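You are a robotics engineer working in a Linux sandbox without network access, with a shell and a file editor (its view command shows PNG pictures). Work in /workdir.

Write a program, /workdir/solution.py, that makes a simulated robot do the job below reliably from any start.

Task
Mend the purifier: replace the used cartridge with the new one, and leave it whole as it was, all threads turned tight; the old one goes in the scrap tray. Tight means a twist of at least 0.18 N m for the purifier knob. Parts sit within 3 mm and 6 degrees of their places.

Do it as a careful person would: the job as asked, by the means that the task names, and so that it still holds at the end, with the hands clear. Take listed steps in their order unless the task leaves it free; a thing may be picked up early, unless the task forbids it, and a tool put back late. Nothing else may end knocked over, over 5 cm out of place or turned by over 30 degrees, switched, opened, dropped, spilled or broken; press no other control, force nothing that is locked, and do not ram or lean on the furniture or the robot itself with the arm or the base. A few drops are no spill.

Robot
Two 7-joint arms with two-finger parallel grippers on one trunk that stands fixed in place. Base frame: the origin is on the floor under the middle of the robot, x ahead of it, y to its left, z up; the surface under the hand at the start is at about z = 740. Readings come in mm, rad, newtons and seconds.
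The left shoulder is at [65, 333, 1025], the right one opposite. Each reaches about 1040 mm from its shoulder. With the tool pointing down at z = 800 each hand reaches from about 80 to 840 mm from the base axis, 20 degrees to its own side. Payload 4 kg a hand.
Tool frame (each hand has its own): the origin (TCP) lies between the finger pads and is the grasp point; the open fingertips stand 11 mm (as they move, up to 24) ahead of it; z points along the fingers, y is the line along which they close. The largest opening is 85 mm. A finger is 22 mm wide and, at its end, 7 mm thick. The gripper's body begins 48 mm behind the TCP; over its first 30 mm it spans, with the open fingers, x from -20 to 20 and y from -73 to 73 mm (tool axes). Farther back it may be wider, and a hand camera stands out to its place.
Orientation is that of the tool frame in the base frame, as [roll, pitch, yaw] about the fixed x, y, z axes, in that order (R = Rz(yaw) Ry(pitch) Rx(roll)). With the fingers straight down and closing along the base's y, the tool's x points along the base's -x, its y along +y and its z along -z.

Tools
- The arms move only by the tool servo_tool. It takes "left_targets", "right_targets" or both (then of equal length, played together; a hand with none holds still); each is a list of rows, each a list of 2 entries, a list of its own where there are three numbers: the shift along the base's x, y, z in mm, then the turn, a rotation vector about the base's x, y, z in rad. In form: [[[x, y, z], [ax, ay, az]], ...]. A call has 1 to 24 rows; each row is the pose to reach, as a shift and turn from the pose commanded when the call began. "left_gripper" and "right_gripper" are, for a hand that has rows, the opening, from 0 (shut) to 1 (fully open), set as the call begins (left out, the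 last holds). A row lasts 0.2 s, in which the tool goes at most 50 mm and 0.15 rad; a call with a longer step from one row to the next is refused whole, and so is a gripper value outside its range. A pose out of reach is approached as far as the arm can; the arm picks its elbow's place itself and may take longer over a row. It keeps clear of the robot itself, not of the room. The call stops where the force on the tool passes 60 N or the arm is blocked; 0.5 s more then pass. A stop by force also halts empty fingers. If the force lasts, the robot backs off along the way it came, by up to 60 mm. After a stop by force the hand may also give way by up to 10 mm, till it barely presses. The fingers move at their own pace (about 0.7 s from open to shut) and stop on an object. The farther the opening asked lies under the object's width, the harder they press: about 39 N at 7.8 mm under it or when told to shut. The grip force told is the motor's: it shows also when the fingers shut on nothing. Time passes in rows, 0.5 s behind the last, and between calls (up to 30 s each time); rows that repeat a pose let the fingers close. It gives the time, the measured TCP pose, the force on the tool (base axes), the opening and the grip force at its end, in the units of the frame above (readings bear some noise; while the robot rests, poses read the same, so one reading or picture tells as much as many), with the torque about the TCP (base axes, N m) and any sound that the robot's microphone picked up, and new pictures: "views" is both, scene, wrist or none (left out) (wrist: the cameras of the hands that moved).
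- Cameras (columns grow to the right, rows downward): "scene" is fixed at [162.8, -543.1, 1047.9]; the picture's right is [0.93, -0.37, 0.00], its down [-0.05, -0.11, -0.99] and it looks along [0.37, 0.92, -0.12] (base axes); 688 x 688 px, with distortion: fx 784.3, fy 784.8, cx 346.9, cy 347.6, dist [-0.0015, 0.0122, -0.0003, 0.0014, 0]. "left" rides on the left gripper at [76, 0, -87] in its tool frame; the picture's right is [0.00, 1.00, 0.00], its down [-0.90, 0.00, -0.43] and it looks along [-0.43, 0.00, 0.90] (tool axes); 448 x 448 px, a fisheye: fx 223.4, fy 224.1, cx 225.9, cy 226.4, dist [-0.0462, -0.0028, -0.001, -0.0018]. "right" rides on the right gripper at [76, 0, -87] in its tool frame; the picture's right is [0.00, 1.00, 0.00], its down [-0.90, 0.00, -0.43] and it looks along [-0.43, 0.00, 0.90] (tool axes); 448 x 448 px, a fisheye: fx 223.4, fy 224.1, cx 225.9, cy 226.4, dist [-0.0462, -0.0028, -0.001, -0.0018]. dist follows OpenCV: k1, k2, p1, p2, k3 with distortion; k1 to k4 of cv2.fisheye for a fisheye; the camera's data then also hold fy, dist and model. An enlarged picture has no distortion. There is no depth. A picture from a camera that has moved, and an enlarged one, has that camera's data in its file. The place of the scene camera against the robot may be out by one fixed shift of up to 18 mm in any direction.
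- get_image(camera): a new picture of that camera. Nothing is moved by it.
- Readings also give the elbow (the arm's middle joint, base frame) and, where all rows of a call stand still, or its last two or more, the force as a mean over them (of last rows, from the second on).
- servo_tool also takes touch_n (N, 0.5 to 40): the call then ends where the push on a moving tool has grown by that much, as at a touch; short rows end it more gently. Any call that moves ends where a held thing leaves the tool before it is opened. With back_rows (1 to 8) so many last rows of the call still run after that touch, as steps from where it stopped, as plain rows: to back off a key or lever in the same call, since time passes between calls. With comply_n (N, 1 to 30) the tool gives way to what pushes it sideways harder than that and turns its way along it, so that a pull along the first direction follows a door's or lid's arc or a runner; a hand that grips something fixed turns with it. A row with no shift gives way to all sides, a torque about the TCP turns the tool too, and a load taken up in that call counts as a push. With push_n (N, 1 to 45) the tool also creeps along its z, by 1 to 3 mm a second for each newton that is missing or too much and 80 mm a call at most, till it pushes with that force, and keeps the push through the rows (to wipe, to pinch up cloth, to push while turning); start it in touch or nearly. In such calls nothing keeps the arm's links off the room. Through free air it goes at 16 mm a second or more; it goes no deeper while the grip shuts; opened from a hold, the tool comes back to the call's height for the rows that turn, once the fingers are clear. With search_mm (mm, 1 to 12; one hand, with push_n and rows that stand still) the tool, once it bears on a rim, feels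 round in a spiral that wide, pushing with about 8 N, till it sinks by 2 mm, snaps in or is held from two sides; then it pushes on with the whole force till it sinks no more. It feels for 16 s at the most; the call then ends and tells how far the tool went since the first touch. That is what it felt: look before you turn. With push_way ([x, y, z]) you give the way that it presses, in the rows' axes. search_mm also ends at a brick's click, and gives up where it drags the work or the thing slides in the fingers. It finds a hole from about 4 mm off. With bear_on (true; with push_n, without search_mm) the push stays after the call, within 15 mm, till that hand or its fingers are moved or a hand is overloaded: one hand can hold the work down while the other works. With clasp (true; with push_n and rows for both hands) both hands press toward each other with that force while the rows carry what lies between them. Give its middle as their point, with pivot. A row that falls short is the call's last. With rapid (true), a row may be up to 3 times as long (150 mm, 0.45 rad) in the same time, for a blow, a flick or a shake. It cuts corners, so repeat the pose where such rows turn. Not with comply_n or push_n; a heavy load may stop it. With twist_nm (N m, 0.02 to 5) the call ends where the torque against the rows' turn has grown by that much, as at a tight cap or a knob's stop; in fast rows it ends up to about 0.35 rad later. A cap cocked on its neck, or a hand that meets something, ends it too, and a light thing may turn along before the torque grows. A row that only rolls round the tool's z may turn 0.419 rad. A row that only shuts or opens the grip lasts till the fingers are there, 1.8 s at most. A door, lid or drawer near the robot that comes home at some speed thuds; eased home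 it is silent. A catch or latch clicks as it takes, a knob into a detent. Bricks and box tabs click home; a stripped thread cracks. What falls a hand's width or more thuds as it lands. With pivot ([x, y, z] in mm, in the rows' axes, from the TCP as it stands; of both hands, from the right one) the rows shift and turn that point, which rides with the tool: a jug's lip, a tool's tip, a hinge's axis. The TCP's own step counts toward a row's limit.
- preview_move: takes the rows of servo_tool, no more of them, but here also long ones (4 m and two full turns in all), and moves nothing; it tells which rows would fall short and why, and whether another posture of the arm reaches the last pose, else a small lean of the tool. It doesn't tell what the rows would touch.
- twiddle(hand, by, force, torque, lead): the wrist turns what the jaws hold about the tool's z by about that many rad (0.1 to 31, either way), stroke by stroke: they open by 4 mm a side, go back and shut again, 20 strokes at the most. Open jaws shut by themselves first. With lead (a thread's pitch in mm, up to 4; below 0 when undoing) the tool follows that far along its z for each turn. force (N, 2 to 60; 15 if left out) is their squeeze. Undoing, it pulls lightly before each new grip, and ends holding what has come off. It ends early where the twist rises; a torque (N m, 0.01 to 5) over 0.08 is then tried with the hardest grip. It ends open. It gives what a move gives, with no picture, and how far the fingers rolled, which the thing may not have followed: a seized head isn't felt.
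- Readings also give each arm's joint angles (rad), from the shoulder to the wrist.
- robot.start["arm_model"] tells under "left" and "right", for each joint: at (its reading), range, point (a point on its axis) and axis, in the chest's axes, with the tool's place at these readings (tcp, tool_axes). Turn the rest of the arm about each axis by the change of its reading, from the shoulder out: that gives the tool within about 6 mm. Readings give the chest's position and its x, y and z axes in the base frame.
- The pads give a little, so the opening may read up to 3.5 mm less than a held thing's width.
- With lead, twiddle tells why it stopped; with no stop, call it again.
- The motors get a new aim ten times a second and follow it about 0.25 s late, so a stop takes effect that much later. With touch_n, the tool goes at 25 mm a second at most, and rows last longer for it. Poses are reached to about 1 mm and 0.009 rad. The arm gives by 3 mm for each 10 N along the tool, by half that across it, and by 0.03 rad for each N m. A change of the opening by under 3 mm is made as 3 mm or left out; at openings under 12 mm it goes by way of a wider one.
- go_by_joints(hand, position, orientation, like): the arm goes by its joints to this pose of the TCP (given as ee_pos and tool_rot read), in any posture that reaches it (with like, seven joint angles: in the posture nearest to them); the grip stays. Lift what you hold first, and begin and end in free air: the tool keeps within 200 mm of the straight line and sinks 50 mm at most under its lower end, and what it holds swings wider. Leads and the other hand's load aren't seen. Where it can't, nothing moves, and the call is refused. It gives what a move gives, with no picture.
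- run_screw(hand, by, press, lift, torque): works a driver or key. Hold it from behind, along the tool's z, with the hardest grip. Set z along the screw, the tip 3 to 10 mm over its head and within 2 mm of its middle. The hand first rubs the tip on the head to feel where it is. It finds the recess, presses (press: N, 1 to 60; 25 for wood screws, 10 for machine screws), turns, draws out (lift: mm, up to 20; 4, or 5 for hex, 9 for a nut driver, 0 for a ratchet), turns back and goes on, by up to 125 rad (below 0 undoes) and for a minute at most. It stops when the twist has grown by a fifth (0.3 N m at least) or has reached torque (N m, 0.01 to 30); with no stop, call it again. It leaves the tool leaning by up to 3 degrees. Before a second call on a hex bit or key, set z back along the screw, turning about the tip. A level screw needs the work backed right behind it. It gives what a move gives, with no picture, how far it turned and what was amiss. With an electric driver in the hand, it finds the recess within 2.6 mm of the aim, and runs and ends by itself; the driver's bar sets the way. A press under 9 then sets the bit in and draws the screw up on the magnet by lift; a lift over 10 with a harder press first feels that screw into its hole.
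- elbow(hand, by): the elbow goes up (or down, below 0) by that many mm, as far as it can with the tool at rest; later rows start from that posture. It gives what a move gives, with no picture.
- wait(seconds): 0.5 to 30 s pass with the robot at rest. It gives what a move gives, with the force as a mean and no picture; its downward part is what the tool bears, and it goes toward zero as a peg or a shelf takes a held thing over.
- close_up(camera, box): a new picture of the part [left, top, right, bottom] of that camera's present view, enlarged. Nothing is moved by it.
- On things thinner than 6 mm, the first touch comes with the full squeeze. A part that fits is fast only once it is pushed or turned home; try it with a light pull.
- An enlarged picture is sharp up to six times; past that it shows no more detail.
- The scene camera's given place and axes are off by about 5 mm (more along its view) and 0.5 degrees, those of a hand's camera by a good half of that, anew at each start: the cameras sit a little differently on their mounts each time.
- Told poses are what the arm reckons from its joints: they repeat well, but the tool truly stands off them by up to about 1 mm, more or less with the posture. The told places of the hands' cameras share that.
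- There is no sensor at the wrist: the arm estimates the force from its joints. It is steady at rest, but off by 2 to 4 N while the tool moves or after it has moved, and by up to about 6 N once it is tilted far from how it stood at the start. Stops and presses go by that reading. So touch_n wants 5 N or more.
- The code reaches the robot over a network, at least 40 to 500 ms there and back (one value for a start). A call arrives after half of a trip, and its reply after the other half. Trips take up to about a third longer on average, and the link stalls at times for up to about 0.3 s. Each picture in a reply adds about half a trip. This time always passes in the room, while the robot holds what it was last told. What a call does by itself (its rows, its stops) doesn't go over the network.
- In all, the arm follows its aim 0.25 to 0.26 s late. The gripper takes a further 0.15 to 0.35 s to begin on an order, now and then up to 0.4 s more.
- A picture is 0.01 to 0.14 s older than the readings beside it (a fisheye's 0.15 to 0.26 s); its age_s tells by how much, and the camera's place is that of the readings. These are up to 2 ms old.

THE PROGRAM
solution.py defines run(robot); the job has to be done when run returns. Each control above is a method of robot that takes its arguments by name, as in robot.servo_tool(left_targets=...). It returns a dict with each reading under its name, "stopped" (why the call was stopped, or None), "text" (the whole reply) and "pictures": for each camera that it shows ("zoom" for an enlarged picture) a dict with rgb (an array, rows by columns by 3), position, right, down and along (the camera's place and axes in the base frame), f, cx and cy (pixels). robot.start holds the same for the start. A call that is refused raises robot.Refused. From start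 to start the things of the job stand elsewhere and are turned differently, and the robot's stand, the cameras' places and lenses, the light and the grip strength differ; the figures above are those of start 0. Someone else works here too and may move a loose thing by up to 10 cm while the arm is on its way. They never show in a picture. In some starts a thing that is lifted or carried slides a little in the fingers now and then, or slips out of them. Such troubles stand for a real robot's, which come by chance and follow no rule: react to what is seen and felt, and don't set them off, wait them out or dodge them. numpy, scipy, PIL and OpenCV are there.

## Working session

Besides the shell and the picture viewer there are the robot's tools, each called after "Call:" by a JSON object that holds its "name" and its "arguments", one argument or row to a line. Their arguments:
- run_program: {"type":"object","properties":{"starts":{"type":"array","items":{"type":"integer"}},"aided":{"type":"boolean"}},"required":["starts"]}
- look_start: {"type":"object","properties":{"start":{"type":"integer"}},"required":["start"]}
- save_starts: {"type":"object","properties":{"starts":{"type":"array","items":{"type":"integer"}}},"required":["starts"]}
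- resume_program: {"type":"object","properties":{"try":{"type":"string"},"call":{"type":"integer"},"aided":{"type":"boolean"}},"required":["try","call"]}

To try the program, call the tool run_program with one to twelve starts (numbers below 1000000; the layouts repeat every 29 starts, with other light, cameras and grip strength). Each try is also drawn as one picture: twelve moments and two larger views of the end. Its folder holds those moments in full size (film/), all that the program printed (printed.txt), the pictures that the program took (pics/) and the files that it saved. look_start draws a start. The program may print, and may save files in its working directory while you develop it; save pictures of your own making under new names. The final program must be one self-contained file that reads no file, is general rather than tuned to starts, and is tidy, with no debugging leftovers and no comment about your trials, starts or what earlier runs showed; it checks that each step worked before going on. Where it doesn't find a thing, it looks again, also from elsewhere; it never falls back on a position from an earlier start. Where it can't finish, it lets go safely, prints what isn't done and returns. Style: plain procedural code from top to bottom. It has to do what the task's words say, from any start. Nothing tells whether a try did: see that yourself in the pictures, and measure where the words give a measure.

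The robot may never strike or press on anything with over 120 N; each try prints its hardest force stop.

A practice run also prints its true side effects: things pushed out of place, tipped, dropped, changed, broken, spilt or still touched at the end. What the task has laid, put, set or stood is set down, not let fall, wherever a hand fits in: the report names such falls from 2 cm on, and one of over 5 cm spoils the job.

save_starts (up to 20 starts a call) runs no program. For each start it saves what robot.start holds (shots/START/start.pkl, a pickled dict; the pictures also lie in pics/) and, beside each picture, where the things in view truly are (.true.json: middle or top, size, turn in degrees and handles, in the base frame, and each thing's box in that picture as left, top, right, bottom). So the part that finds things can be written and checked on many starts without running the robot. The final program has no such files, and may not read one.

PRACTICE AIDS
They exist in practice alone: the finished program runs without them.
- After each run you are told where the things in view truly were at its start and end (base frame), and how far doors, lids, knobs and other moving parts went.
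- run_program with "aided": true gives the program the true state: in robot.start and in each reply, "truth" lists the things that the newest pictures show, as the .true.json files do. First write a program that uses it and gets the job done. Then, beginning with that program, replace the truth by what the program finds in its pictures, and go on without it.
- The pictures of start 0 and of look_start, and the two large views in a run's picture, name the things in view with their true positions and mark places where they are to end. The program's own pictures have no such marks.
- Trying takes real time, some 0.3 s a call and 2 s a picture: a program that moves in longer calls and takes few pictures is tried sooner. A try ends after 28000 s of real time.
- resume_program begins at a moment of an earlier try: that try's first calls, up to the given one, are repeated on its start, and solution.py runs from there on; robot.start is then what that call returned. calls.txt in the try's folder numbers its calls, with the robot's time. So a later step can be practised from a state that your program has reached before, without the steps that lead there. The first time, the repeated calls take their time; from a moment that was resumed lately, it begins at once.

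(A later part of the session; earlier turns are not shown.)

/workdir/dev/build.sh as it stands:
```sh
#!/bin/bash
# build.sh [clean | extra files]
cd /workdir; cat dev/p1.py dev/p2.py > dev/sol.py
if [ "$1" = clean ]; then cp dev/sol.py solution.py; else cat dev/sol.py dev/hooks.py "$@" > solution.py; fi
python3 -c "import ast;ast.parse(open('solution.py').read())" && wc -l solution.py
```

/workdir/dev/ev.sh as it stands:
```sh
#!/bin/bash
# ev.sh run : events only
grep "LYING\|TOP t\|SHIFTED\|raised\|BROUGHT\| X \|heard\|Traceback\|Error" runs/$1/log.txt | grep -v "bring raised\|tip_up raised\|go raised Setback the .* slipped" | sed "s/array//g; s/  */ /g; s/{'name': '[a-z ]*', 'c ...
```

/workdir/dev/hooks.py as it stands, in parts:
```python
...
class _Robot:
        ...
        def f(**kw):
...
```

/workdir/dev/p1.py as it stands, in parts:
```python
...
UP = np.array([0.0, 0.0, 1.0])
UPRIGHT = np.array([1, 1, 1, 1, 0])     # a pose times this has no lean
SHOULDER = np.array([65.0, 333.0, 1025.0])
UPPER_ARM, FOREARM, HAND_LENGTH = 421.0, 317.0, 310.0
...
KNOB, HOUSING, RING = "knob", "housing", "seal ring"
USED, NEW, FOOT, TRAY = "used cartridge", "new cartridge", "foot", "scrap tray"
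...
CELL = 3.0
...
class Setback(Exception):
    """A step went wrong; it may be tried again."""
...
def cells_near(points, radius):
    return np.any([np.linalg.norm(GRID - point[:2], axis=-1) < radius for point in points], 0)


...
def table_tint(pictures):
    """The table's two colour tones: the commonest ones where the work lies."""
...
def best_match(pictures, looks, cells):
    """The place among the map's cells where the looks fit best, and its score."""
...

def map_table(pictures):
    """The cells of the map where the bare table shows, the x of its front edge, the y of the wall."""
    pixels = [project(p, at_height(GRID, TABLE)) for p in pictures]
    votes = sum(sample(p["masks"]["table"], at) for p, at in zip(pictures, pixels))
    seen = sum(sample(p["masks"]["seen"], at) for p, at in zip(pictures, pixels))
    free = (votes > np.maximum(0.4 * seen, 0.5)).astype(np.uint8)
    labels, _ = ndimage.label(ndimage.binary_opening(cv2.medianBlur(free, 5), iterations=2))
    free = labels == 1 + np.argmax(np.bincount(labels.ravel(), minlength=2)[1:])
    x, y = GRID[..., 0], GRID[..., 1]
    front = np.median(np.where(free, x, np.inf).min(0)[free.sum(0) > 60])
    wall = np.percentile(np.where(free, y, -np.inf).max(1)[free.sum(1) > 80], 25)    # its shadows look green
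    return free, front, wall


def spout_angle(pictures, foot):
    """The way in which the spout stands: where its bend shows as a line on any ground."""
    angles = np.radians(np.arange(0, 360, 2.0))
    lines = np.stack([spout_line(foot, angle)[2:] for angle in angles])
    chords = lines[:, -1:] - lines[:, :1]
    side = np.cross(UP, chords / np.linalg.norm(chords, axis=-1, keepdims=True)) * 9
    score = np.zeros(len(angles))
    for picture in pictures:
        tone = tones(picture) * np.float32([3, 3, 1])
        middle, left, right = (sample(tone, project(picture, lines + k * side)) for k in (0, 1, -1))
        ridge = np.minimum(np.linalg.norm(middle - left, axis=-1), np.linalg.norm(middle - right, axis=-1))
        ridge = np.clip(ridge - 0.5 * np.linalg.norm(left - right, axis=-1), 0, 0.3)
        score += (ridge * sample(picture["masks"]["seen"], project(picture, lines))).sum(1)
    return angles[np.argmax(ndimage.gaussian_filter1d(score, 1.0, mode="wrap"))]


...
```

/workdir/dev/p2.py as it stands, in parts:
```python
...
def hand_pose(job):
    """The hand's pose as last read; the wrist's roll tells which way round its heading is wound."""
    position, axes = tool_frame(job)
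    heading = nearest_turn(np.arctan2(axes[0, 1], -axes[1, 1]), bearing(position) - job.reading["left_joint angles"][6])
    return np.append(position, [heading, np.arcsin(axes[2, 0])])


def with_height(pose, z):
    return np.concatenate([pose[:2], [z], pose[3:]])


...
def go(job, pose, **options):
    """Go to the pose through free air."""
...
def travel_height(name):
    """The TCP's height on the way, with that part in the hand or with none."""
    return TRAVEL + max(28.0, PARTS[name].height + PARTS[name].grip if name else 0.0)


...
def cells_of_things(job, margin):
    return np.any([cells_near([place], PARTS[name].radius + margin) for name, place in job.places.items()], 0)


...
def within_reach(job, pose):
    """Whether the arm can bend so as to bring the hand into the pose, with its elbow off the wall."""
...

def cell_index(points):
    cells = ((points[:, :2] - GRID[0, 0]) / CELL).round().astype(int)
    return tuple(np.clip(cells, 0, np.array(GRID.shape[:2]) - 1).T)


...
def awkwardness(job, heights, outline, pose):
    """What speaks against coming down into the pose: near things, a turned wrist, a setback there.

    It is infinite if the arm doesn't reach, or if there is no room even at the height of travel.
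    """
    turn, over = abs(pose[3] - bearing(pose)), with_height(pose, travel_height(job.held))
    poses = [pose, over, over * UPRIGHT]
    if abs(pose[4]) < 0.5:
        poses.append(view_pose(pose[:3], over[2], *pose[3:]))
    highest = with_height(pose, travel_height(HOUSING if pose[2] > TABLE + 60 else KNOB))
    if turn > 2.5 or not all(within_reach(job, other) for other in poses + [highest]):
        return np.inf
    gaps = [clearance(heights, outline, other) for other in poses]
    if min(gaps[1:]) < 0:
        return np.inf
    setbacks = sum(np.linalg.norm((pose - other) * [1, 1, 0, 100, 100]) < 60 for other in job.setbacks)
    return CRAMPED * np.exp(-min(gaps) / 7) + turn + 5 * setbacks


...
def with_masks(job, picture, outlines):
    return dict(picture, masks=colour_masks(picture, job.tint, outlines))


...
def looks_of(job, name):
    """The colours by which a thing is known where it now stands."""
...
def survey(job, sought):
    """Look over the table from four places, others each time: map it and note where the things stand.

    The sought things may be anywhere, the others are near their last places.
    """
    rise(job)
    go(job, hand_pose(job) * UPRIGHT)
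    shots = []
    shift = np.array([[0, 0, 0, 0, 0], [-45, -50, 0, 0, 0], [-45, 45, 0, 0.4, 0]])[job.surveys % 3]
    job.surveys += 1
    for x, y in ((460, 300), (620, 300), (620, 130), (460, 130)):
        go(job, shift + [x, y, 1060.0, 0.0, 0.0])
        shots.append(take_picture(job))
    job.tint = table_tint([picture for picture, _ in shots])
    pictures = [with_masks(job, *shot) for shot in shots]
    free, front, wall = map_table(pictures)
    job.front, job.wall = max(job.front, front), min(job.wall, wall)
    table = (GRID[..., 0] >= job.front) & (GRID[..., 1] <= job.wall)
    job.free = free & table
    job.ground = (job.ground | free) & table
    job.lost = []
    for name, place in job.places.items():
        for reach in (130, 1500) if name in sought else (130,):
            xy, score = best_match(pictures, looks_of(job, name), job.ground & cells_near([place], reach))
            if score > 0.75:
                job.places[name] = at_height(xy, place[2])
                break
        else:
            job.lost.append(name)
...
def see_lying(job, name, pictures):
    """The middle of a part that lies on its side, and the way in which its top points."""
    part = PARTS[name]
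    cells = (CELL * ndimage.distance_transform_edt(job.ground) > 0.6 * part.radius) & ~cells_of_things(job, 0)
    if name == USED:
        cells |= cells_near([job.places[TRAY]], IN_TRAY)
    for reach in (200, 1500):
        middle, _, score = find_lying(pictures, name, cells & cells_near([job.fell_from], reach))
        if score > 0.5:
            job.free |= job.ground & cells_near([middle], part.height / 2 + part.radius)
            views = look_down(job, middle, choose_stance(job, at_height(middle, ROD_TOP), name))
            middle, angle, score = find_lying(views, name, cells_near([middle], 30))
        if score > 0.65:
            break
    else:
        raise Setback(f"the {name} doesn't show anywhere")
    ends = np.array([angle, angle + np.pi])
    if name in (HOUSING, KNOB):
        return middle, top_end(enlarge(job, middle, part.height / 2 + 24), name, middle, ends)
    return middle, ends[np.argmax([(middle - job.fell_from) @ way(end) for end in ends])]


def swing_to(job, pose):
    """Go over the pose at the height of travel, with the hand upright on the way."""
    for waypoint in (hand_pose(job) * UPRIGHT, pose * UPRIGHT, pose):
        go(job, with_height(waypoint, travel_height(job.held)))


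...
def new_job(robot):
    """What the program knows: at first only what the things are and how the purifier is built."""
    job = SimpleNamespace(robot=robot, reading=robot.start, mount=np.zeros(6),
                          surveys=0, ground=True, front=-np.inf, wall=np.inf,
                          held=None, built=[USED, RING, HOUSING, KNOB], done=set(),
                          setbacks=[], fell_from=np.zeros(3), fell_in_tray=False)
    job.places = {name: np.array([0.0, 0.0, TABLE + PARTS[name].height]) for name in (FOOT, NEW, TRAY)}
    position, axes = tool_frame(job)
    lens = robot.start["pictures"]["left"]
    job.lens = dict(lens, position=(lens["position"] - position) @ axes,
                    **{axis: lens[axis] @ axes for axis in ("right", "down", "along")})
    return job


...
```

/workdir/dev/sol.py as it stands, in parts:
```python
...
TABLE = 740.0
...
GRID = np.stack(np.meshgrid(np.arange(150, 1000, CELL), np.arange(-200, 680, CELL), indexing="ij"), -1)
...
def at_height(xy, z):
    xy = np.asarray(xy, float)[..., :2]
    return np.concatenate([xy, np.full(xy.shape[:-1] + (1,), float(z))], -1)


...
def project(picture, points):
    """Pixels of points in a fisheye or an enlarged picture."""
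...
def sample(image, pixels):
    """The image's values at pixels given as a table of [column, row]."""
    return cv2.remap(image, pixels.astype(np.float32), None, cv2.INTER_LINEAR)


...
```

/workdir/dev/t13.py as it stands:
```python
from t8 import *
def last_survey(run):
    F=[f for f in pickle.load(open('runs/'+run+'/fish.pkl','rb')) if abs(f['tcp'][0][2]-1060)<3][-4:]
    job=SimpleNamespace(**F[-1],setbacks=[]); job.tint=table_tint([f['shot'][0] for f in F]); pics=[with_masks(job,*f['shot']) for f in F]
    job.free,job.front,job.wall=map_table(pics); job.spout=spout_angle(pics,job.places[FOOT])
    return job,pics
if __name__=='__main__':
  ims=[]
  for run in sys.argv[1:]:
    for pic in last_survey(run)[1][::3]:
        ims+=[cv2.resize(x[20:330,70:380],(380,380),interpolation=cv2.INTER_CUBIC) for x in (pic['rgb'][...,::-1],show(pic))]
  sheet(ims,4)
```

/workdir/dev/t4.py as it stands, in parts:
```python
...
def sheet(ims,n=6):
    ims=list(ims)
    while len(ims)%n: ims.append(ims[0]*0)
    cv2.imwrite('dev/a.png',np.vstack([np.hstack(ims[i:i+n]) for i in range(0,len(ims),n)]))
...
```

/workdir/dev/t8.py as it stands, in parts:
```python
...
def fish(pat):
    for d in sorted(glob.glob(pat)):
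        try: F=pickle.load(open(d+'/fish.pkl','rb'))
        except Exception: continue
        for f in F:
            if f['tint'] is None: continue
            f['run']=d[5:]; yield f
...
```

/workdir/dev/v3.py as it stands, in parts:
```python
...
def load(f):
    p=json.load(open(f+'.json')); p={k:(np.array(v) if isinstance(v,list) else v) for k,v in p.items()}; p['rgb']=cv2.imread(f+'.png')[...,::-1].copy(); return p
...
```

Call:
{"name": "run_program", "arguments": {
  "starts": [54,56,50,52,53,46,36,57],
  "aided": true
}}

```text
start 54: the program ran to its end; ended at 748 s after 255 calls; force stops 0; side effects: none; picture: runs/039_start54/film.png
truly, at the start (base frame, mm): purifier foot middle [458.0, 80.0, 808.0], turned -95.0 degrees; new cartridge middle [573.0, 235.0, 780.0], turned -90.0 degrees; purifier housing middle [443.0, 89.0, 813.0], turned -95.0 degrees; purifier knob middle [443.0, 89.0, 876.0], turned -95.0 degrees; scrap tray top [349.0, 385.0, 744.0], turned -59.0 degrees; water basin middle [447.0, -65.0, 760.0], turned -90.0 degrees; water pump middle [397.0, -195.0, 766.0], turned -90.0 degrees; battery cover middle [492.0, -195.0, 755.0], turned -90.0 degrees; battery middle [557.0, -160.0, 765.0], turned -90.0 degrees; battery middle [557.0, -230.0, 765.0], turned -90.0 degrees; noodle strainer middle [619.0, -65.0, 761.0], turned -90.0 degrees; scrap tray middle [349.0, 385.0, 755.0], turned -59.0 degrees; dipping cup middle [632.0, -168.0, 762.0], turned -90.0 degrees; pump spout middle [628.0, -237.0, 753.0], turned 80.0 degrees
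truly, at the end (base frame, mm): purifier foot middle [458.0, 80.0, 808.0], turned -95.0 degrees; purifier housing middle [442.0, 89.0, 813.0], turned -95.0 degrees; purifier knob middle [443.0, 89.0, 876.0], turned 144.0 degrees; used cartridge middle [348.0, 388.0, 784.0], turned -86.0 degrees; scrap tray top [349.0, 385.0, 744.0], turned -59.0 degrees; scrap tray middle [349.0, 385.0, 755.0], turned -59.0 degrees; water pump middle [397.0, -195.0, 766.0], turned -90.0 degrees; battery cover middle [492.0, -195.0, 755.0], turned -90.0 degrees; battery middle [557.0, -230.0, 765.0], turned -90.0 degrees; battery middle [557.0, -160.0, 765.0], turned -90.0 degrees; water basin middle [447.0, -65.0, 760.0], turned -90.0 degrees; pump spout middle [628.0, -237.0, 753.0], turned 80.0 degrees
Done: the new cartridge is in, the knob is tight and the used cartridge is in the tray.

start 56: the program ran to its end; ended at 561 s after 262 calls; force stops 0; side effects: none; picture: runs/039_start56/film.png
truly, at the start (base frame, mm): purifier foot middle [653.0, 185.0, 808.0], turned -124.0 degrees; new cartridge middle [805.0, 353.0, 780.0], turned -108.0 degrees; purifier housing middle [644.0, 200.0, 813.0], turned -124.0 degrees; purifier knob middle [644.0, 200.0, 876.0], turned -124.0 degrees; scrap tray top [686.0, 413.0, 744.0], turned -77.0 degrees; water pump middle [547.0, -145.0, 766.0], turned -90.0 degrees; scrap tray middle [686.0, 413.0, 755.0], turned -77.0 degrees; water basin middle [597.0, -15.0, 760.0], turned -90.0 degrees
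truly, at the end (base frame, mm): purifier foot middle [653.0, 185.0, 808.0], turned -124.0 degrees; new cartridge middle [805.0, 353.0, 780.0], turned -108.0 degrees; seal ring middle [520.0, 405.0, 748.0], turned -102.0 degrees; purifier housing middle [527.0, 284.0, 791.0], turned -105.0 degrees; purifier knob middle [502.0, 186.0, 752.0], turned -75.0 degrees; used cartridge middle [687.0, 416.0, 784.0], turned -68.0 degrees; scrap tray top [686.0, 413.0, 744.0], turned -77.0 degrees; scrap tray middle [686.0, 413.0, 755.0], turned -77.0 degrees; water basin middle [597.0, -15.0, 760.0], turned -90.0 degrees; water pump middle [547.0, -145.0, 766.0], turned -90.0 degrees
Setback: the used cartridge slipped out of the fingers
Setback: the new cartridge is out of reach
Setback: the fingers didn't shut on the new cartridge
Setback: the new cartridge lies out of reach
Setback: the new cartridge lies out of reach
Setback: the new cartridge lies out of reach
Setback: the new cartridge lies out of reach
Stopped, as the new cartridge lies out of reach. Not done: new cartridge to the foot, seal ring to the foot, housing to the foot, knob to the foot, used cartridge to the scrap tray

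start 50: the program ran to its end; ended at 754 s after 263 calls; force stops 0; side effects: none; picture: runs/039_start50/film.png
truly, at the start (base frame, mm): purifier foot middle [655.0, 248.0, 808.0], turned -77.0 degrees; new cartridge middle [681.0, 403.0, 780.0], turned -73.0 degrees; purifier housing middle [638.0, 252.0, 813.0], turned -77.0 degrees; purifier knob middle [638.0, 252.0, 876.0], turned -77.0 degrees; scrap tray top [571.0, 473.0, 744.0], turned -90.0 degrees; water pump middle [497.0, -145.0, 766.0], turned -90.0 degrees; water basin middle [547.0, -15.0, 760.0], turned -90.0 degrees; battery cover middle [592.0, -145.0, 755.0], turned -90.0 degrees; scrap tray middle [571.0, 473.0, 755.0], turned -90.0 degrees; battery middle [657.0, -110.0, 765.0], turned -90.0 degrees
truly, at the end (base frame, mm): purifier foot middle [655.0, 248.0, 808.0], turned -77.0 degrees; purifier housing middle [638.0, 252.0, 813.0], turned -88.0 degrees; purifier knob middle [638.0, 252.0, 876.0], turned 154.0 degrees; used cartridge middle [573.0, 474.0, 784.0], turned -54.0 degrees; scrap tray top [571.0, 473.0, 744.0], turned -90.0 degrees; scrap tray middle [571.0, 473.0, 755.0], turned -90.0 degrees; water pump middle [497.0, -145.0, 766.0], turned -90.0 degrees; battery cover middle [592.0, -145.0, 755.0], turned -90.0 degrees; leaflet middle [901.0, 266.0, 873.0], turned -86.0 degrees
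Done: the new cartridge is in, the knob is tight and the used cartridge is in the tray.

start 52: the program ran to its end; ended at 490 s after 167 calls; force stops 0; side effects: none; picture: runs/039_start52/film.png
truly, at the start (base frame, mm): purifier foot middle [380.0, 131.0, 808.0], turned -141.0 degrees; new cartridge middle [530.0, 332.0, 780.0], turned -96.0 degrees; purifier housing middle [377.0, 149.0, 813.0], turned -141.0 degrees; purifier knob middle [377.0, 149.0, 876.0], turned -141.0 degrees; scrap tray top [516.0, 445.0, 744.0], turned -79.0 degrees; water basin middle [397.0, -65.0, 760.0], turned -90.0 degrees; battery middle [507.0, -160.0, 765.0], turned -90.0 degrees; water pump middle [347.0, -195.0, 766.0], turned -90.0 degrees; battery cover middle [442.0, -195.0, 755.0], turned -90.0 degrees; noodle strainer middle [569.0, -65.0, 761.0], turned -90.0 degrees; battery middle [507.0, -230.0, 765.0], turned -90.0 degrees; dipping cup middle [582.0, -168.0, 762.0], turned -90.0 degrees; pump spout middle [578.0, -237.0, 753.0], turned 80.0 degrees; scrap tray middle [516.0, 445.0, 755.0], turned -79.0 degrees
truly, at the end (base frame, mm): purifier foot middle [380.0, 131.0, 808.0], turned -141.0 degrees; new cartridge middle [530.0, 332.0, 780.0], turned -96.0 degrees; seal ring middle [559.0, 79.0, 748.0], turned 114.0 degrees; purifier housing middle [423.0, 286.0, 791.0], turned -95.0 degrees; purifier knob middle [506.0, 214.0, 752.0], turned 120.0 degrees; used cartridge middle [563.0, 163.0, 780.0], turned -147.0 degrees; scrap tray top [516.0, 445.0, 744.0], turned -79.0 degrees; leaflet middle [731.0, 248.0, 873.0], turned -88.0 degrees; noodle strainer middle [569.0, -65.0, 761.0], turned -90.0 degrees; water basin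 middle [397.0, -65.0, 760.0], turned -90.0 degrees; scrap tray middle [516.0, 445.0, 755.0], turned -79.0 degrees; battery middle [507.0, -160.0, 765.0], turned -90.0 degrees; dipping cup middle [582.0, -168.0, 762.0], turned -90.0 degrees; battery cover middle [442.0, -195.0, 755.0], turned -90.0 degrees; water pump middle [347.0, -195.0, 766.0], turned -90.0 degrees; battery middle [507.0, -230.0, 765.0], turned -90.0 degrees
Setback: the used cartridge is out of reach
Setback: the used cartridge is out of reach
Setback: the used cartridge is out of reach
Setback: the used cartridge is out of reach
Setback: the used cartridge is out of reach
Setback: the used cartridge is out of reach
Stopped, as the used cartridge is out of reach. Not done: used cartridge to the scrap tray, new cartridge to the foot, seal ring to the foot, housing to the foot, knob to the foot

start 53: the program ran to its end; ended at 811 s after 287 calls; force stops 0; side effects: none; picture: runs/039_start53/film.png
truly, at the start (base frame, mm): purifier foot middle [388.0, 60.0, 808.0], turned -114.0 degrees; new cartridge middle [496.0, 249.0, 780.0], turned -101.0 degrees; purifier housing middle [377.0, 74.0, 813.0], turned -114.0 degrees; purifier knob middle [377.0, 74.0, 876.0], turned -114.0 degrees; scrap tray top [472.0, 392.0, 744.0], turned -177.0 degrees; scrap tray middle [472.0, 392.0, 755.0], turned -177.0 degrees; water basin middle [397.0, -115.0, 760.0], turned -90.0 degrees; noodle strainer middle [569.0, -115.0, 761.0], turned -90.0 degrees; battery middle [507.0, -210.0, 765.0], turned -90.0 degrees; battery cover middle [442.0, -245.0, 755.0], turned -90.0 degrees; dipping cup middle [582.0, -218.0, 762.0], turned -90.0 degrees; battery middle [507.0, -280.0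, 765.0], turned -90.0 degrees; water pump middle [347.0, -245.0, 766.0], turned -90.0 degrees; leaflet middle [747.0, 200.0, 873.0], turned -95.0 degrees; pump spout middle [578.0, -287.0, 753.0], turned 80.0 degrees
truly, at the end (base frame, mm): purifier foot middle [388.0, 60.0, 808.0], turned -114.0 degrees; purifier housing middle [378.0, 74.0, 813.0], turned -92.0 degrees; purifier knob middle [377.0, 74.0, 876.0], turned 105.0 degrees; used cartridge middle [473.0, 393.0, 784.0], turned -56.0 degrees; scrap tray top [472.0, 392.0, 744.0], turned -177.0 degrees; scrap tray middle [472.0, 392.0, 755.0], turned -177.0 degrees; battery cover middle [442.0, -245.0, 755.0], turned -90.0 degrees; water pump middle [347.0, -245.0, 766.0], turned -90.0 degrees; battery middle [507.0, -280.0, 765.0], turned -90.0 degrees; battery middle [507.0, -210.0, 765.0], turned -90.0 degrees; leaflet middle [747.0, 200.0, 873.0], turned -95.0 degrees; water basin middle [397.0, -115.0, 760.0], turned -90.0 degrees; pump spout middle [578.0, -287.0, 753.0], turned 80.0 degrees; dipping cup middle [582.0, -218.0, 762.0], turned -90.0 degrees
Setback: the seal ring slipped out of the fingers
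Done: the new cartridge is in, the knob is tight and the used cartridge is in the tray.

start 46: the program ran to its end; ended at 542 s after 232 calls; force stops 0; side effects: none; picture: runs/039_start46/film.png
truly, at the start (base frame, mm): purifier foot middle [508.0, 91.0, 808.0], turned -136.0 degrees; new cartridge middle [750.0, 226.0, 780.0], turned -110.0 degrees; purifier housing middle [503.0, 108.0, 813.0], turned -136.0 degrees; purifier knob middle [503.0, 108.0, 876.0], turned -136.0 degrees; scrap tray top [702.0, 383.0, 744.0], turned 86.0 degrees; water basin middle [547.0, -115.0, 760.0], turned -90.0 degrees; scrap tray middle [702.0, 383.0, 755.0], turned 86.0 degrees; water pump middle [497.0, -245.0, 766.0], turned -90.0 degrees
truly, at the end (base frame, mm): purifier foot middle [508.0, 91.0, 808.0], turned -136.0 degrees; new cartridge middle [750.0, 226.0, 780.0], turned -110.0 degrees; seal ring middle [416.0, 292.0, 748.0], turned -109.0 degrees; purifier housing middle [624.0, 188.0, 791.0], turned -123.0 degrees; purifier knob middle [504.0, 250.0, 752.0], turned -56.0 degrees; used cartridge middle [702.0, 385.0, 784.0], turned -92.0 degrees; scrap tray top [702.0, 383.0, 744.0], turned 86.0 degrees; water basin middle [547.0, -115.0, 760.0], turned -90.0 degrees; water pump middle [497.0, -245.0, 766.0], turned -90.0 degrees; battery cover middle [592.0, -245.0, 755.0], turned -90.0 degrees; noodle strainer middle [719.0, -115.0, 761.0], turned -90.0 degrees; battery middle [657.0, -210.0, 765.0], turned -90.0 degrees
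Setback: the new cartridge is out of reach
Setback: the new cartridge lies out of reach
Setback: the new cartridge lies out of reach
Setback: the new cartridge lies out of reach
Setback: the new cartridge lies out of reach
Setback: the new cartridge lies out of reach
Stopped, as the new cartridge lies out of reach. Not done: new cartridge to the foot, seal ring to the foot, housing to the foot, knob to the foot, used cartridge to the scrap tray

start 36: the program ran to its end; ended at 762 s after 274 calls; force stops 0; side effects: none; picture: runs/039_start36/film.png
truly, at the start (base frame, mm): purifier foot middle [572.0, 161.0, 808.0], turned -45.0 degrees; new cartridge middle [718.0, 382.0, 780.0], turned -95.0 degrees; purifier housing middle [556.0, 155.0, 813.0], turned -45.0 degrees; purifier knob middle [556.0, 155.0, 876.0], turned -45.0 degrees; scrap tray top [694.0, 488.0, 744.0], turned 148.0 degrees; water pump middle [497.0, -145.0, 766.0], turned -90.0 degrees; water basin middle [547.0, -15.0, 760.0], turned -90.0 degrees; battery cover middle [592.0, -145.0, 755.0], turned -90.0 degrees; scrap tray middle [694.0, 488.0, 755.0], turned 148.0 degrees; battery middle [657.0, -110.0, 765.0], turned -90.0 degrees; battery middle [657.0, -180.0, 765.0], turned -90.0 degrees
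truly, at the end (base frame, mm): purifier foot middle [572.0, 161.0, 808.0], turned -45.0 degrees; purifier housing middle [555.0, 156.0, 813.0], turned -62.0 degrees; purifier knob middle [555.0, 156.0, 876.0], turned -145.0 degrees; used cartridge middle [694.0, 490.0, 784.0], turned -46.0 degrees; scrap tray top [694.0, 488.0, 744.0], turned 148.0 degrees; scrap tray middle [694.0, 488.0, 755.0], turned 148.0 degrees; leaflet middle [906.0, 288.0, 873.0], turned -90.0 degrees; water pump middle [497.0, -145.0, 766.0], turned -90.0 degrees; battery cover middle [592.0, -145.0, 755.0], turned -90.0 degrees
Setback: the foot doesn't show
Done: the new cartridge is in, the knob is tight and the used cartridge is in the tray.

start 57: the program ran to its end; ended at 763 s after 257 calls; force stops 0; side effects: none; picture: runs/039_start57/film.png
truly, at the start (base frame, mm): purifier foot middle [583.0, 151.0, 808.0], turned -82.0 degrees; new cartridge middle [554.0, 375.0, 780.0], turned -87.0 degrees; purifier housing middle [567.0, 157.0, 813.0], turned -82.0 degrees; purifier knob middle [567.0, 157.0, 876.0], turned -82.0 degrees; scrap tray top [453.0, 415.0, 744.0], turned 19.0 degrees; water basin middle [447.0, -15.0, 760.0], turned -90.0 degrees; water pump middle [397.0, -145.0, 766.0], turned -90.0 degrees; battery cover middle [492.0, -145.0, 755.0], turned -90.0 degrees; battery middle [557.0, -110.0, 765.0], turned -90.0 degrees; battery middle [557.0, -180.0, 765.0], turned -90.0 degrees; noodle strainer middle [619.0, -15.0, 761.0], turned -90.0 degrees; scrap tray middle [453.0, 415.0, 755.0], turned 19.0 degrees; dipping cup middle [632.0, -118.0, 762.0], turned -90.0 degrees; pump spout middle [628.0, -186.0, 753.0], turned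 80.0 degrees
truly, at the end (base frame, mm): purifier foot middle [583.0, 151.0, 808.0], turned -82.0 degrees; purifier housing middle [567.0, 157.0, 813.0], turned -87.0 degrees; purifier knob middle [567.0, 157.0, 876.0], turned -23.0 degrees; used cartridge middle [453.0, 416.0, 784.0], turned -53.0 degrees; scrap tray top [453.0, 415.0, 744.0], turned 19.0 degrees; scrap tray middle [453.0, 415.0, 755.0], turned 19.0 degrees; water pump middle [397.0, -145.0, 766.0], turned -90.0 degrees; battery cover middle [492.0, -145.0, 755.0], turned -90.0 degrees; battery middle [557.0, -180.0, 765.0], turned -90.0 degrees; battery middle [557.0, -110.0, 765.0], turned -90.0 degrees; medium post middle [457.0, -588.0, 791.0], turned -90.0 degrees; leaflet middle [815.0, 314.0, 873.0], turned -88.0 degrees
Done: the new cartridge is in, the knob is tight and the used cartridge is in the tray.
```

```bash
cd /workdir; for r in runs/039_start*; do echo $r $(grep -o "front [0-9.]* wall [0-9.]*" $r/log.txt | sed 's/\.0//g' | uniq | tr '\n' ';') leant $(grep -c leant $r/log.txt) elbow $(grep -c " elbow " $r/log.txt) $(grep TIGHT $r/log.txt | awk '{print $5}'); done; dev/ev.sh 039_start56 | sed -n 4,22p; grep -m6 "  match" runs/039_start36/log.txt | cut -c1-150; dev/ev.sh 039_start53 | grep -v BROU
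```

```text
runs/039_start36 front 345 wall 601;front 345 wall 598;front 348 wall 598; leant 0 elbow 0 -83.0 -100.0
runs/039_start46 front 345 wall 493;front 348 wall 493; leant 0 elbow 0
runs/039_start50 front 345 wall 601; leant 0 elbow 0 -109.0 -129.0
runs/039_start52 front 309 wall 403; leant 0 elbow 0
runs/039_start53 front 312 wall 484; leant 0 elbow 3 -115.0 -141.0
runs/039_start54 front 315 wall 547; leant 0 elbow 0 -104.0 -121.0
runs/039_start56 front 393 wall 607;front 396 wall 607;front 399 wall 598.75; leant 0 elbow 0
runs/039_start57 front 297 wall 601; leant 0 elbow 0 77.0 59.0
121 396.1 choose_stance raised Setback the used cartridge is out of reach
148 434.6 BROUGHT used cartridge scrap tray {'used cartridge': (([687., 416., 824.]), 0, -68.0)
148 434.6 choose_stance raised Setback the new cartridge is out of reach
158 445.1 choose_stance raised Setback the new cartridge is out of reach
167 451.8 locate raised Setback the new cartridge doesn't show where it was
167 451.8 LYING new cartridge [507.34 289.84 762. ] -46 0.70  [805.0, 353.0, 780.0], 'yaw': -108.0, 'tilt': 0
169 455.3 LYING new cartridge [532.9 279.33 762. ] -45 1.00  [805.0, 353.0, 780.0], 'yaw': -108.0, 'tilt': 0
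169 455.3 TOP toward 135
176 475.5 shift_part raised Setback the fingers didn't shut on the new cartridge
187 492.4 choose_stance raised Setback the new cartridge is out of reach
196 498.5 locate raised Setback the new cartridge doesn't show where it was
196 498.5 LYING new cartridge [509.46 293.69 762. ] -64 0.87  [805.0, 353.0, 780.0], 'yaw': -108.0, 'tilt': 0
198 501.6 LYING new cartridge [535.22 278.99 762. ] 58 1.01  [805.0, 353.0, 780.0], 'yaw': -108.0, 'tilt': 0
198 501.6 TOP toward 58
208 511.3 choose_stance raised Setback the new cartridge is out of reach
217 517.4 locate raised Setback the new cartridge doesn't show where it was
217 517.4 LYING new cartridge [518. 299.44 762. ] -61 0.91  [805.0, 353.0, 780.0], 'yaw': -108.0, 'tilt': 0
219 521.0 LYING new cartridge [530.53 276. 762. ] 11 1.02  [805.0, 353.0, 780.0], 'yaw': -108.0, 'tilt': 0
219 521.0 TOP toward 191
 11   18.1   match 4 not table not dark 0 -> [0. 0.] 0.00
 11   18.1   match 4 not table not dark 58692 -> [550.7  158.49] 0.68
 11   18.1   match 4 dark ground 0 -> [0. 0.] 0.00
 11   18.1   match 4 dark ground 58692 -> [715.67 378.16] 1.02
 11   18.1   match 4 red not red 0 -> [0. 0.] 0.00
 11   18.1   match 4 red not red 58692 -> [690.09 481.25] 1.05
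160 461.7 servo 10 [541.0, 155.9, 917.9] [3.14, -0.002, -1.155] F [1.5, 0.9, -0.6] Tz -0.03 w 0.0 20.0 j7 1.061 ['heard: thud', 'stopped in row 9 (left hand): the held th
```

```bash
cd /workdir; cat > dev/t25.py <<'E'
from t13 import *
ims=[]
for run in sys.argv[1:]:
    job,pics=last_survey(run)
    p=pics[0]; top=sample(np.ascontiguousarray(p['rgb'][...,::-1]),project(p,at_height(GRID,TABLE)))
    m=top.copy(); m[job.free]=m[job.free]//2+np.array([0,110,0],'u1'); m[:,np.abs(GRID[0,:,1]-job.wall)<2]=(0,0,255)
    ims+=[cv2.resize(p['rgb'][...,::-1],(500,500)),cv2.resize(m[::-1,::-1],(500,500))]; print(job.front,job.wall)
sheet(ims,4)
E
python3 dev/t25.py 039_start52 039_start36
```

```text
306.0 541.0
348.0 598.0
```

View /workdir/dev/a.png

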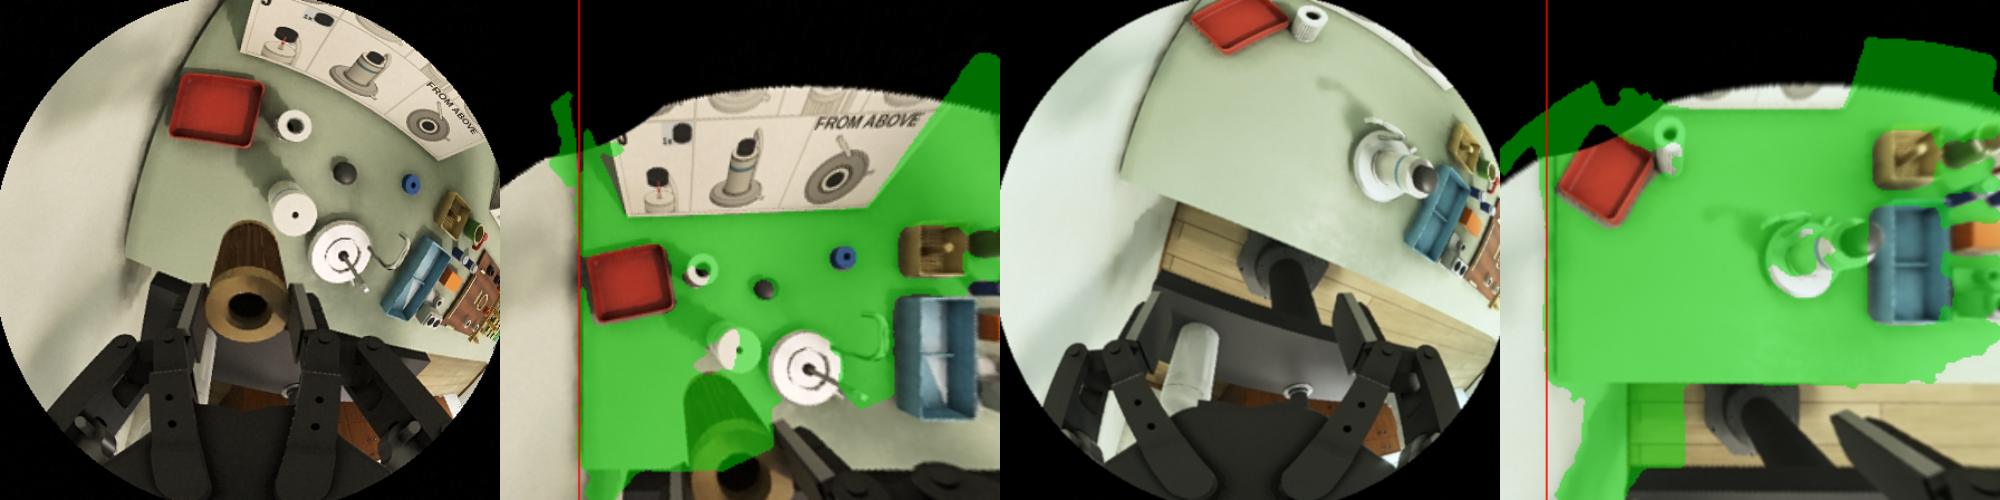

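```bash
cd /workdir; python3 - <<'E'
s=open('dev/p1.py').read()
old=s[s.index('def map_table(pictures):'):s.index('def spout_angle')]
new='''def map_of(pictures, colour):
    """The largest patch of the map's cells in which the colour shows."""
    pixels = [project(p, at_height(GRID, TABLE)) for p in pictures]
    votes = sum(sample(p["masks"][colour], at) for p, at in zip(pictures, pixels))
    seen = sum(sample(p["masks"]["seen"], at) for p, at in zip(pictures, pixels))
    cells = (votes > np.maximum(0.4 * seen, 0.5)).astype(np.uint8)
    labels, _ = ndimage.label(ndimage.binary_opening(cv2.medianBlur(cells, 5), iterations=2))
    return labels == 1 + np.argmax(np.bincount(labels.ravel(), minlength=2)[1:])


def table_edges(pictures):
    """The x of the table's front edge and the y of the wall at its left."""
    ground, x, y = map_of(pictures, "ground"), GRID[..., 0], GRID[..., 1]
    front = np.median(np.where(ground, x, np.inf).min(0)[ground.sum(0) > 60])
    rows = ground.any(1) & (x[:, 0] > front + 20) & (x[:, 0] < front + 320)
    if not rows.any():
        raise Setback("the table doesn't show")
    return front, np.percentile(np.where(ground, y, -np.inf).max(1)[rows], 25)     # shadows on the wall look green


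'''
s=s.replace(old,new)
open('dev/p1.py','w').write(s)
s=open('dev/p2.py').read()
s=s.replace('''    free, front, wall = map_table(pictures)
    job.front, job.wall = max(job.front, front), min(job.wall, wall)
    table = (GRID[..., 0] >= job.front) & (GRID[..., 1] <= job.wall)
    job.free = free & table
    job.ground = (job.ground | free) & table
''','''    job.edges.append(table_edges(pictures))
    job.front, job.wall = np.median(job.edges, 0)
    table = (GRID[..., 0] >= job.front) & (GRID[..., 1] <= job.wall)
    job.free = map_of(pictures, "table") & table
    job.ground = (job.ground | job.free) & table
''').replace("surveys=0, ground=True, front=-np.inf, wall=np.inf,","surveys=0, edges=[], ground=True, wall=np.inf,")
s=s.replace('''def cell_index(points):''','''def straightened(job, pose):
    """The pose at the height of travel, with as little of its lean as the arm's reach allows."""
    over = with_height(pose, travel_height(job.held))
    return next((other for other in (over * [1, 1, 1, 1, share] for share in (0, 0.4, 0.7))
                 if within_reach(job, other)), over)


def cell_index(points):''')
s=s.replace("poses = [pose, over, over * UPRIGHT]","poses = [pose, over, straightened(job, pose)]")
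s=s.replace("    go(job, hand_pose(job) * UPRIGHT)\n","    go(job, with_height(straightened(job, hand_pose(job)), hand_pose(job)[2]))\n")
s=s.replace('''    for waypoint in (hand_pose(job) * UPRIGHT, pose * UPRIGHT, pose):
        go(job, with_height(waypoint, travel_height(job.held)))
''','''    for waypoint in (straightened(job, hand_pose(job)), straightened(job, pose), pose):
        go(job, with_height(waypoint, travel_height(job.held)))
''')
s=s.replace('''    cells = (CELL * ndimage.distance_transform_edt(job.ground) > 0.6 * part.radius) & ~cells_of_things(job, 0)
''','''    cells = CELL * ndimage.distance_transform_edt(job.ground) > 0.6 * part.radius
    cells &= ~cells_of_things(job, 0.8 * part.radius)
''').replace('''        if score > 0.65:
            break
    else:
        raise Setback(f"the {name} doesn't show anywhere")''','''        if score > 0.65 and cells[cell_index(middle[None])]:
            break
    else:
        raise Setback(f"the {name} doesn't show anywhere")''')
open('dev/p2.py','w').write(s)
s=open('dev/p1.py').read()
s=s.replace("UPRIGHT = np.array([1, 1, 1, 1, 0])     # a pose times this has no lean\n","")
open('dev/p1.py','w').write(s)
E
grep -n UPRIGHT dev/p?.py; dev/build.sh >/dev/null
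sed -i 's/job.free,job.front,job.wall=map_table(pics)/job.free=map_of(pics,"table"); job.front,job.wall=table_edges(pics)/' dev/t13.py
cat > dev/t26.py <<'E'
from t8 import *
import glob
seen=set()
for d in sorted(glob.glob('runs/0[1-9][0-9]_*'))[::-1]:
    try: F=[f for f in pickle.load(open(d+'/fish.pkl','rb')) if abs(f['tcp'][0][2]-1060)<3]
    except Exception: continue
    st=int(d.split('start')[1])
    if st in seen or not F or F[0]['built']!=[USED,RING,HOUSING,KNOB]: continue
    seen.add(st); out=[]
    for i in range(0,len(F)-3,4):
        G=F[i:i+4]; job=SimpleNamespace(**G[-1]); job.tint=table_tint([f['shot'][0] for f in G]); pics=[with_masks(job,*f['shot']) for f in G]
        fr,w=table_edges(pics); out.append((int(fr),int(w)))
        if i==0:
            tab=(GRID[...,0]>=fr)&(GRID[...,1]<=w); sc=[]
            for n in (FOOT,NEW,TRAY):
                xy,s=best_match(pics,looks_of(job,n),tab); _,s2=best_match(pics,looks_of(job,n),tab&~cells_near([xy],60)); sc.append('%.2f/%.2f'%(s,s2))
    print(st,st%29,sc,out)
E
python3 dev/t26.py
```

```text
57 28 ['0.93/0.31', '1.02/0.39', '1.05/0.76'] [(294, 597)]
56 27 ['0.99/0.25', '1.03/0.50', '1.05/0.89'] [(393, 610), (396, 610), (399, 610), (399, 610), (396, 607), (399, 613), (399, 610)]
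54 25 ['1.01/0.40', '1.04/0.42', '1.05/1.00'] [(312, 547)]
53 24 ['1.03/0.55', '1.03/0.37', '1.05/0.78'] [(312, 484), (270, 487)]
52 23 ['1.01/0.35', '1.03/0.69', '1.05/0.76'] [(309, 541), (256, 538), (306, 541), (300, 538), (255, 538), (306, 541)]
50 21 ['1.01/0.45', '1.03/0.39', '1.05/0.86'] [(345, 598)]
46 17 ['1.00/0.18', '1.03/0.51', '1.05/0.80'] [(345, 493), (345, 490), (345, 493), (348, 493), (345, 493), (345, 493)]
36 7 ['0.68/0.18', '1.02/0.56', '1.05/1.03'] [(345, 601), (345, 601), (348, 601)]
44 15 ['1.02/0.38', '1.02/0.37', '1.05/0.91'] [(315, 487)]
41 12 ['0.99/0.44', '1.02/0.41', '1.05/0.98'] [(399, 496)]
39 10 ['0.91/0.35', '1.04/0.43', '1.05/0.85'] [(345, 496), (348, 490), (348, 496)]
38 9 ['1.02/0.41', '1.03/0.44', '1.05/0.97'] [(312, 547), (273, 541)]
37 8 ['1.01/0.13', '1.03/0.74', '1.05/0.76'] [(399, 487)]
34 5 ['0.93/0.07', '1.04/0.47', '1.05/0.97'] [(348, 487), (351, 487)]
33 4 ['1.01/0.23', '1.03/0.41', '1.05/0.77'] [(345, 553)]
42 13 ['1.01/0.63', '1.02/0.37', '1.05/1.04'] [(315, 493), (297, 490), (297, 493), (315, 490), (297, 490), (297, 493)]
45 16 ['1.01/0.76', '1.01/0.47', '1.05/0.91'] [(348, 487)]
31 2 ['1.02/0.58', '1.03/0.33', '1.05/0.91'] [(315, 487)]
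16 16 ['1.01/0.67', '1.02/0.50', '1.05/0.83'] [(348, 484)]
0 0 ['1.00/0.79', '1.02/0.36', '1.05/0.87'] [(315, 538)]
6 6 ['1.03/0.38', '1.04/0.30', '1.05/1.03'] [(312, 490)]
4 4 ['0.99/0.22', '1.02/0.34', '1.05/0.75'] [(342, 544), (348, 544), (348, 544), (348, 544), (348, 544)]
3 3 ['1.03/0.68', '1.04/0.36', '1.05/0.89'] [(312, 493)]
27 27 ['1.01/0.26', '1.01/0.57', '1.05/0.88'] [(399, 607), (399, 598)]
```

```bash
cd /workdir; for r in runs/039_start*; do echo $r $(grep "  match 1 " $r/log.txt | awk '{print $NF, $5 $6}' | sort -n | head -5 | tr '\n' ';') "| fits" $(grep "  fit " $r/log.txt | grep -o "share [0-9.]*" | awk '{print $2}' | sort -n | head -4); done
python3 - <<'E'
s=open('/workdir/dev/p1.py').read()
old=s[s.index('def table_edges(pictures):'):s.index('def spout_angle')]
new='''def table_edges(pictures):
    """The x of the table's front edge and the y of the wall at its left.

    Shadows on the floor and the wall can look green, so the inner estimates count most.
    """
    table, ground, x, y = map_of(pictures, "table"), map_of(pictures, "ground"), GRID[..., 0], GRID[..., 1]
    if table.sum() < 5000:
        raise Setback("the table doesn't show")
    front = np.percentile(np.where(table, x, np.inf).min(0)[table.sum(0) > 60], 65)
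    rows = ground.any(1) & (x[:, 0] > front + 20) & (x[:, 0] < front + 320)
    return front, np.percentile(np.where(ground, y, -np.inf).max(1)[rows], 25)


'''
open('/workdir/dev/p1.py','w').write(s.replace(old,new))
E
dev/build.sh >/dev/null; sed -i 's/if i==0:/sc=""\n        if 0:/' dev/t26.py; python3 dev/t26.py
```

```text
runs/039_start36 0.95 nottable;1.01 nottable;1.02 nottable;1.02 nottable;1.02 nottable; | fits 0.69 0.76 0.77 0.78
runs/039_start46 0.82 nottable;0.82 nottable;0.83 nottable;0.85 nottable;0.86 nottable; | fits 0.33 0.33 0.33 0.33
runs/039_start50 1.04 nottable;1.04 nottable;1.04 nottable;1.04 nottable;1.04 nottable; | fits 0.72 0.76 0.77 0.79
runs/039_start52 1.04 nottable;1.04 nottable;1.05 blueground;1.05 darkground;1.05 nottable; | fits 0.77 0.77 0.78 0.80
runs/039_start53 1.05 blueground;1.05 blueground;1.05 blueground;1.05 blueground;1.05 darkground; | fits 0.72 0.76 0.77 0.78
runs/039_start54 1.05 blueground;1.05 blueground;1.05 darkground;1.05 darkground;1.05 darkground; | fits 0.64 0.75 0.77 0.79
runs/039_start56 0.90 nottable;0.90 nottable;0.91 nottable;0.91 nottable;0.92 nottable; | fits 0.22 0.22 0.22 0.22
runs/039_start57 1.04 nottable;1.04 nottable;1.04 nottable;1.05 blueground;1.05 blueground; | fits 0.69 0.70 0.71 0.72
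57 28  [(309, 597)]
56 27  [(396, 610), (402, 610), (399, 610), (399, 610), (399, 607), (399, 613), (399, 610)]
54 25  [(315, 547)]
53 24  [(314, 484), (273, 487)]
52 23  [(309, 541), (261, 538), (400, 541), (303, 538), (258, 538), (382, 541)]
50 21  [(348, 598)]
46 17  [(345, 493), (345, 490), (345, 493), (348, 493), (348, 493), (345, 493)]
36 7  [(348, 601), (345, 601), (348, 601)]
44 15  [(315, 487)]
41 12  [(399, 496)]
39 10  [(348, 496), (348, 490), (351, 496)]
38 9  [(312, 547), (276, 541)]
37 8  [(399, 487)]
34 5  [(351, 487), (354, 487)]
33 4  [(345, 553)]
42 13  [(315, 493), (297, 490), (317, 493), (315, 490), (297, 490), (320, 493)]
45 16  [(348, 487)]
31 2  [(315, 487)]
16 16  [(351, 484)]
0 0  [(315, 538)]
6 6  [(312, 490)]
4 4  [(345, 544), (348, 544), (348, 544), (348, 544), (351, 544)]
3 3  [(312, 493)]
27 27  [(399, 607), (399, 598)]
```

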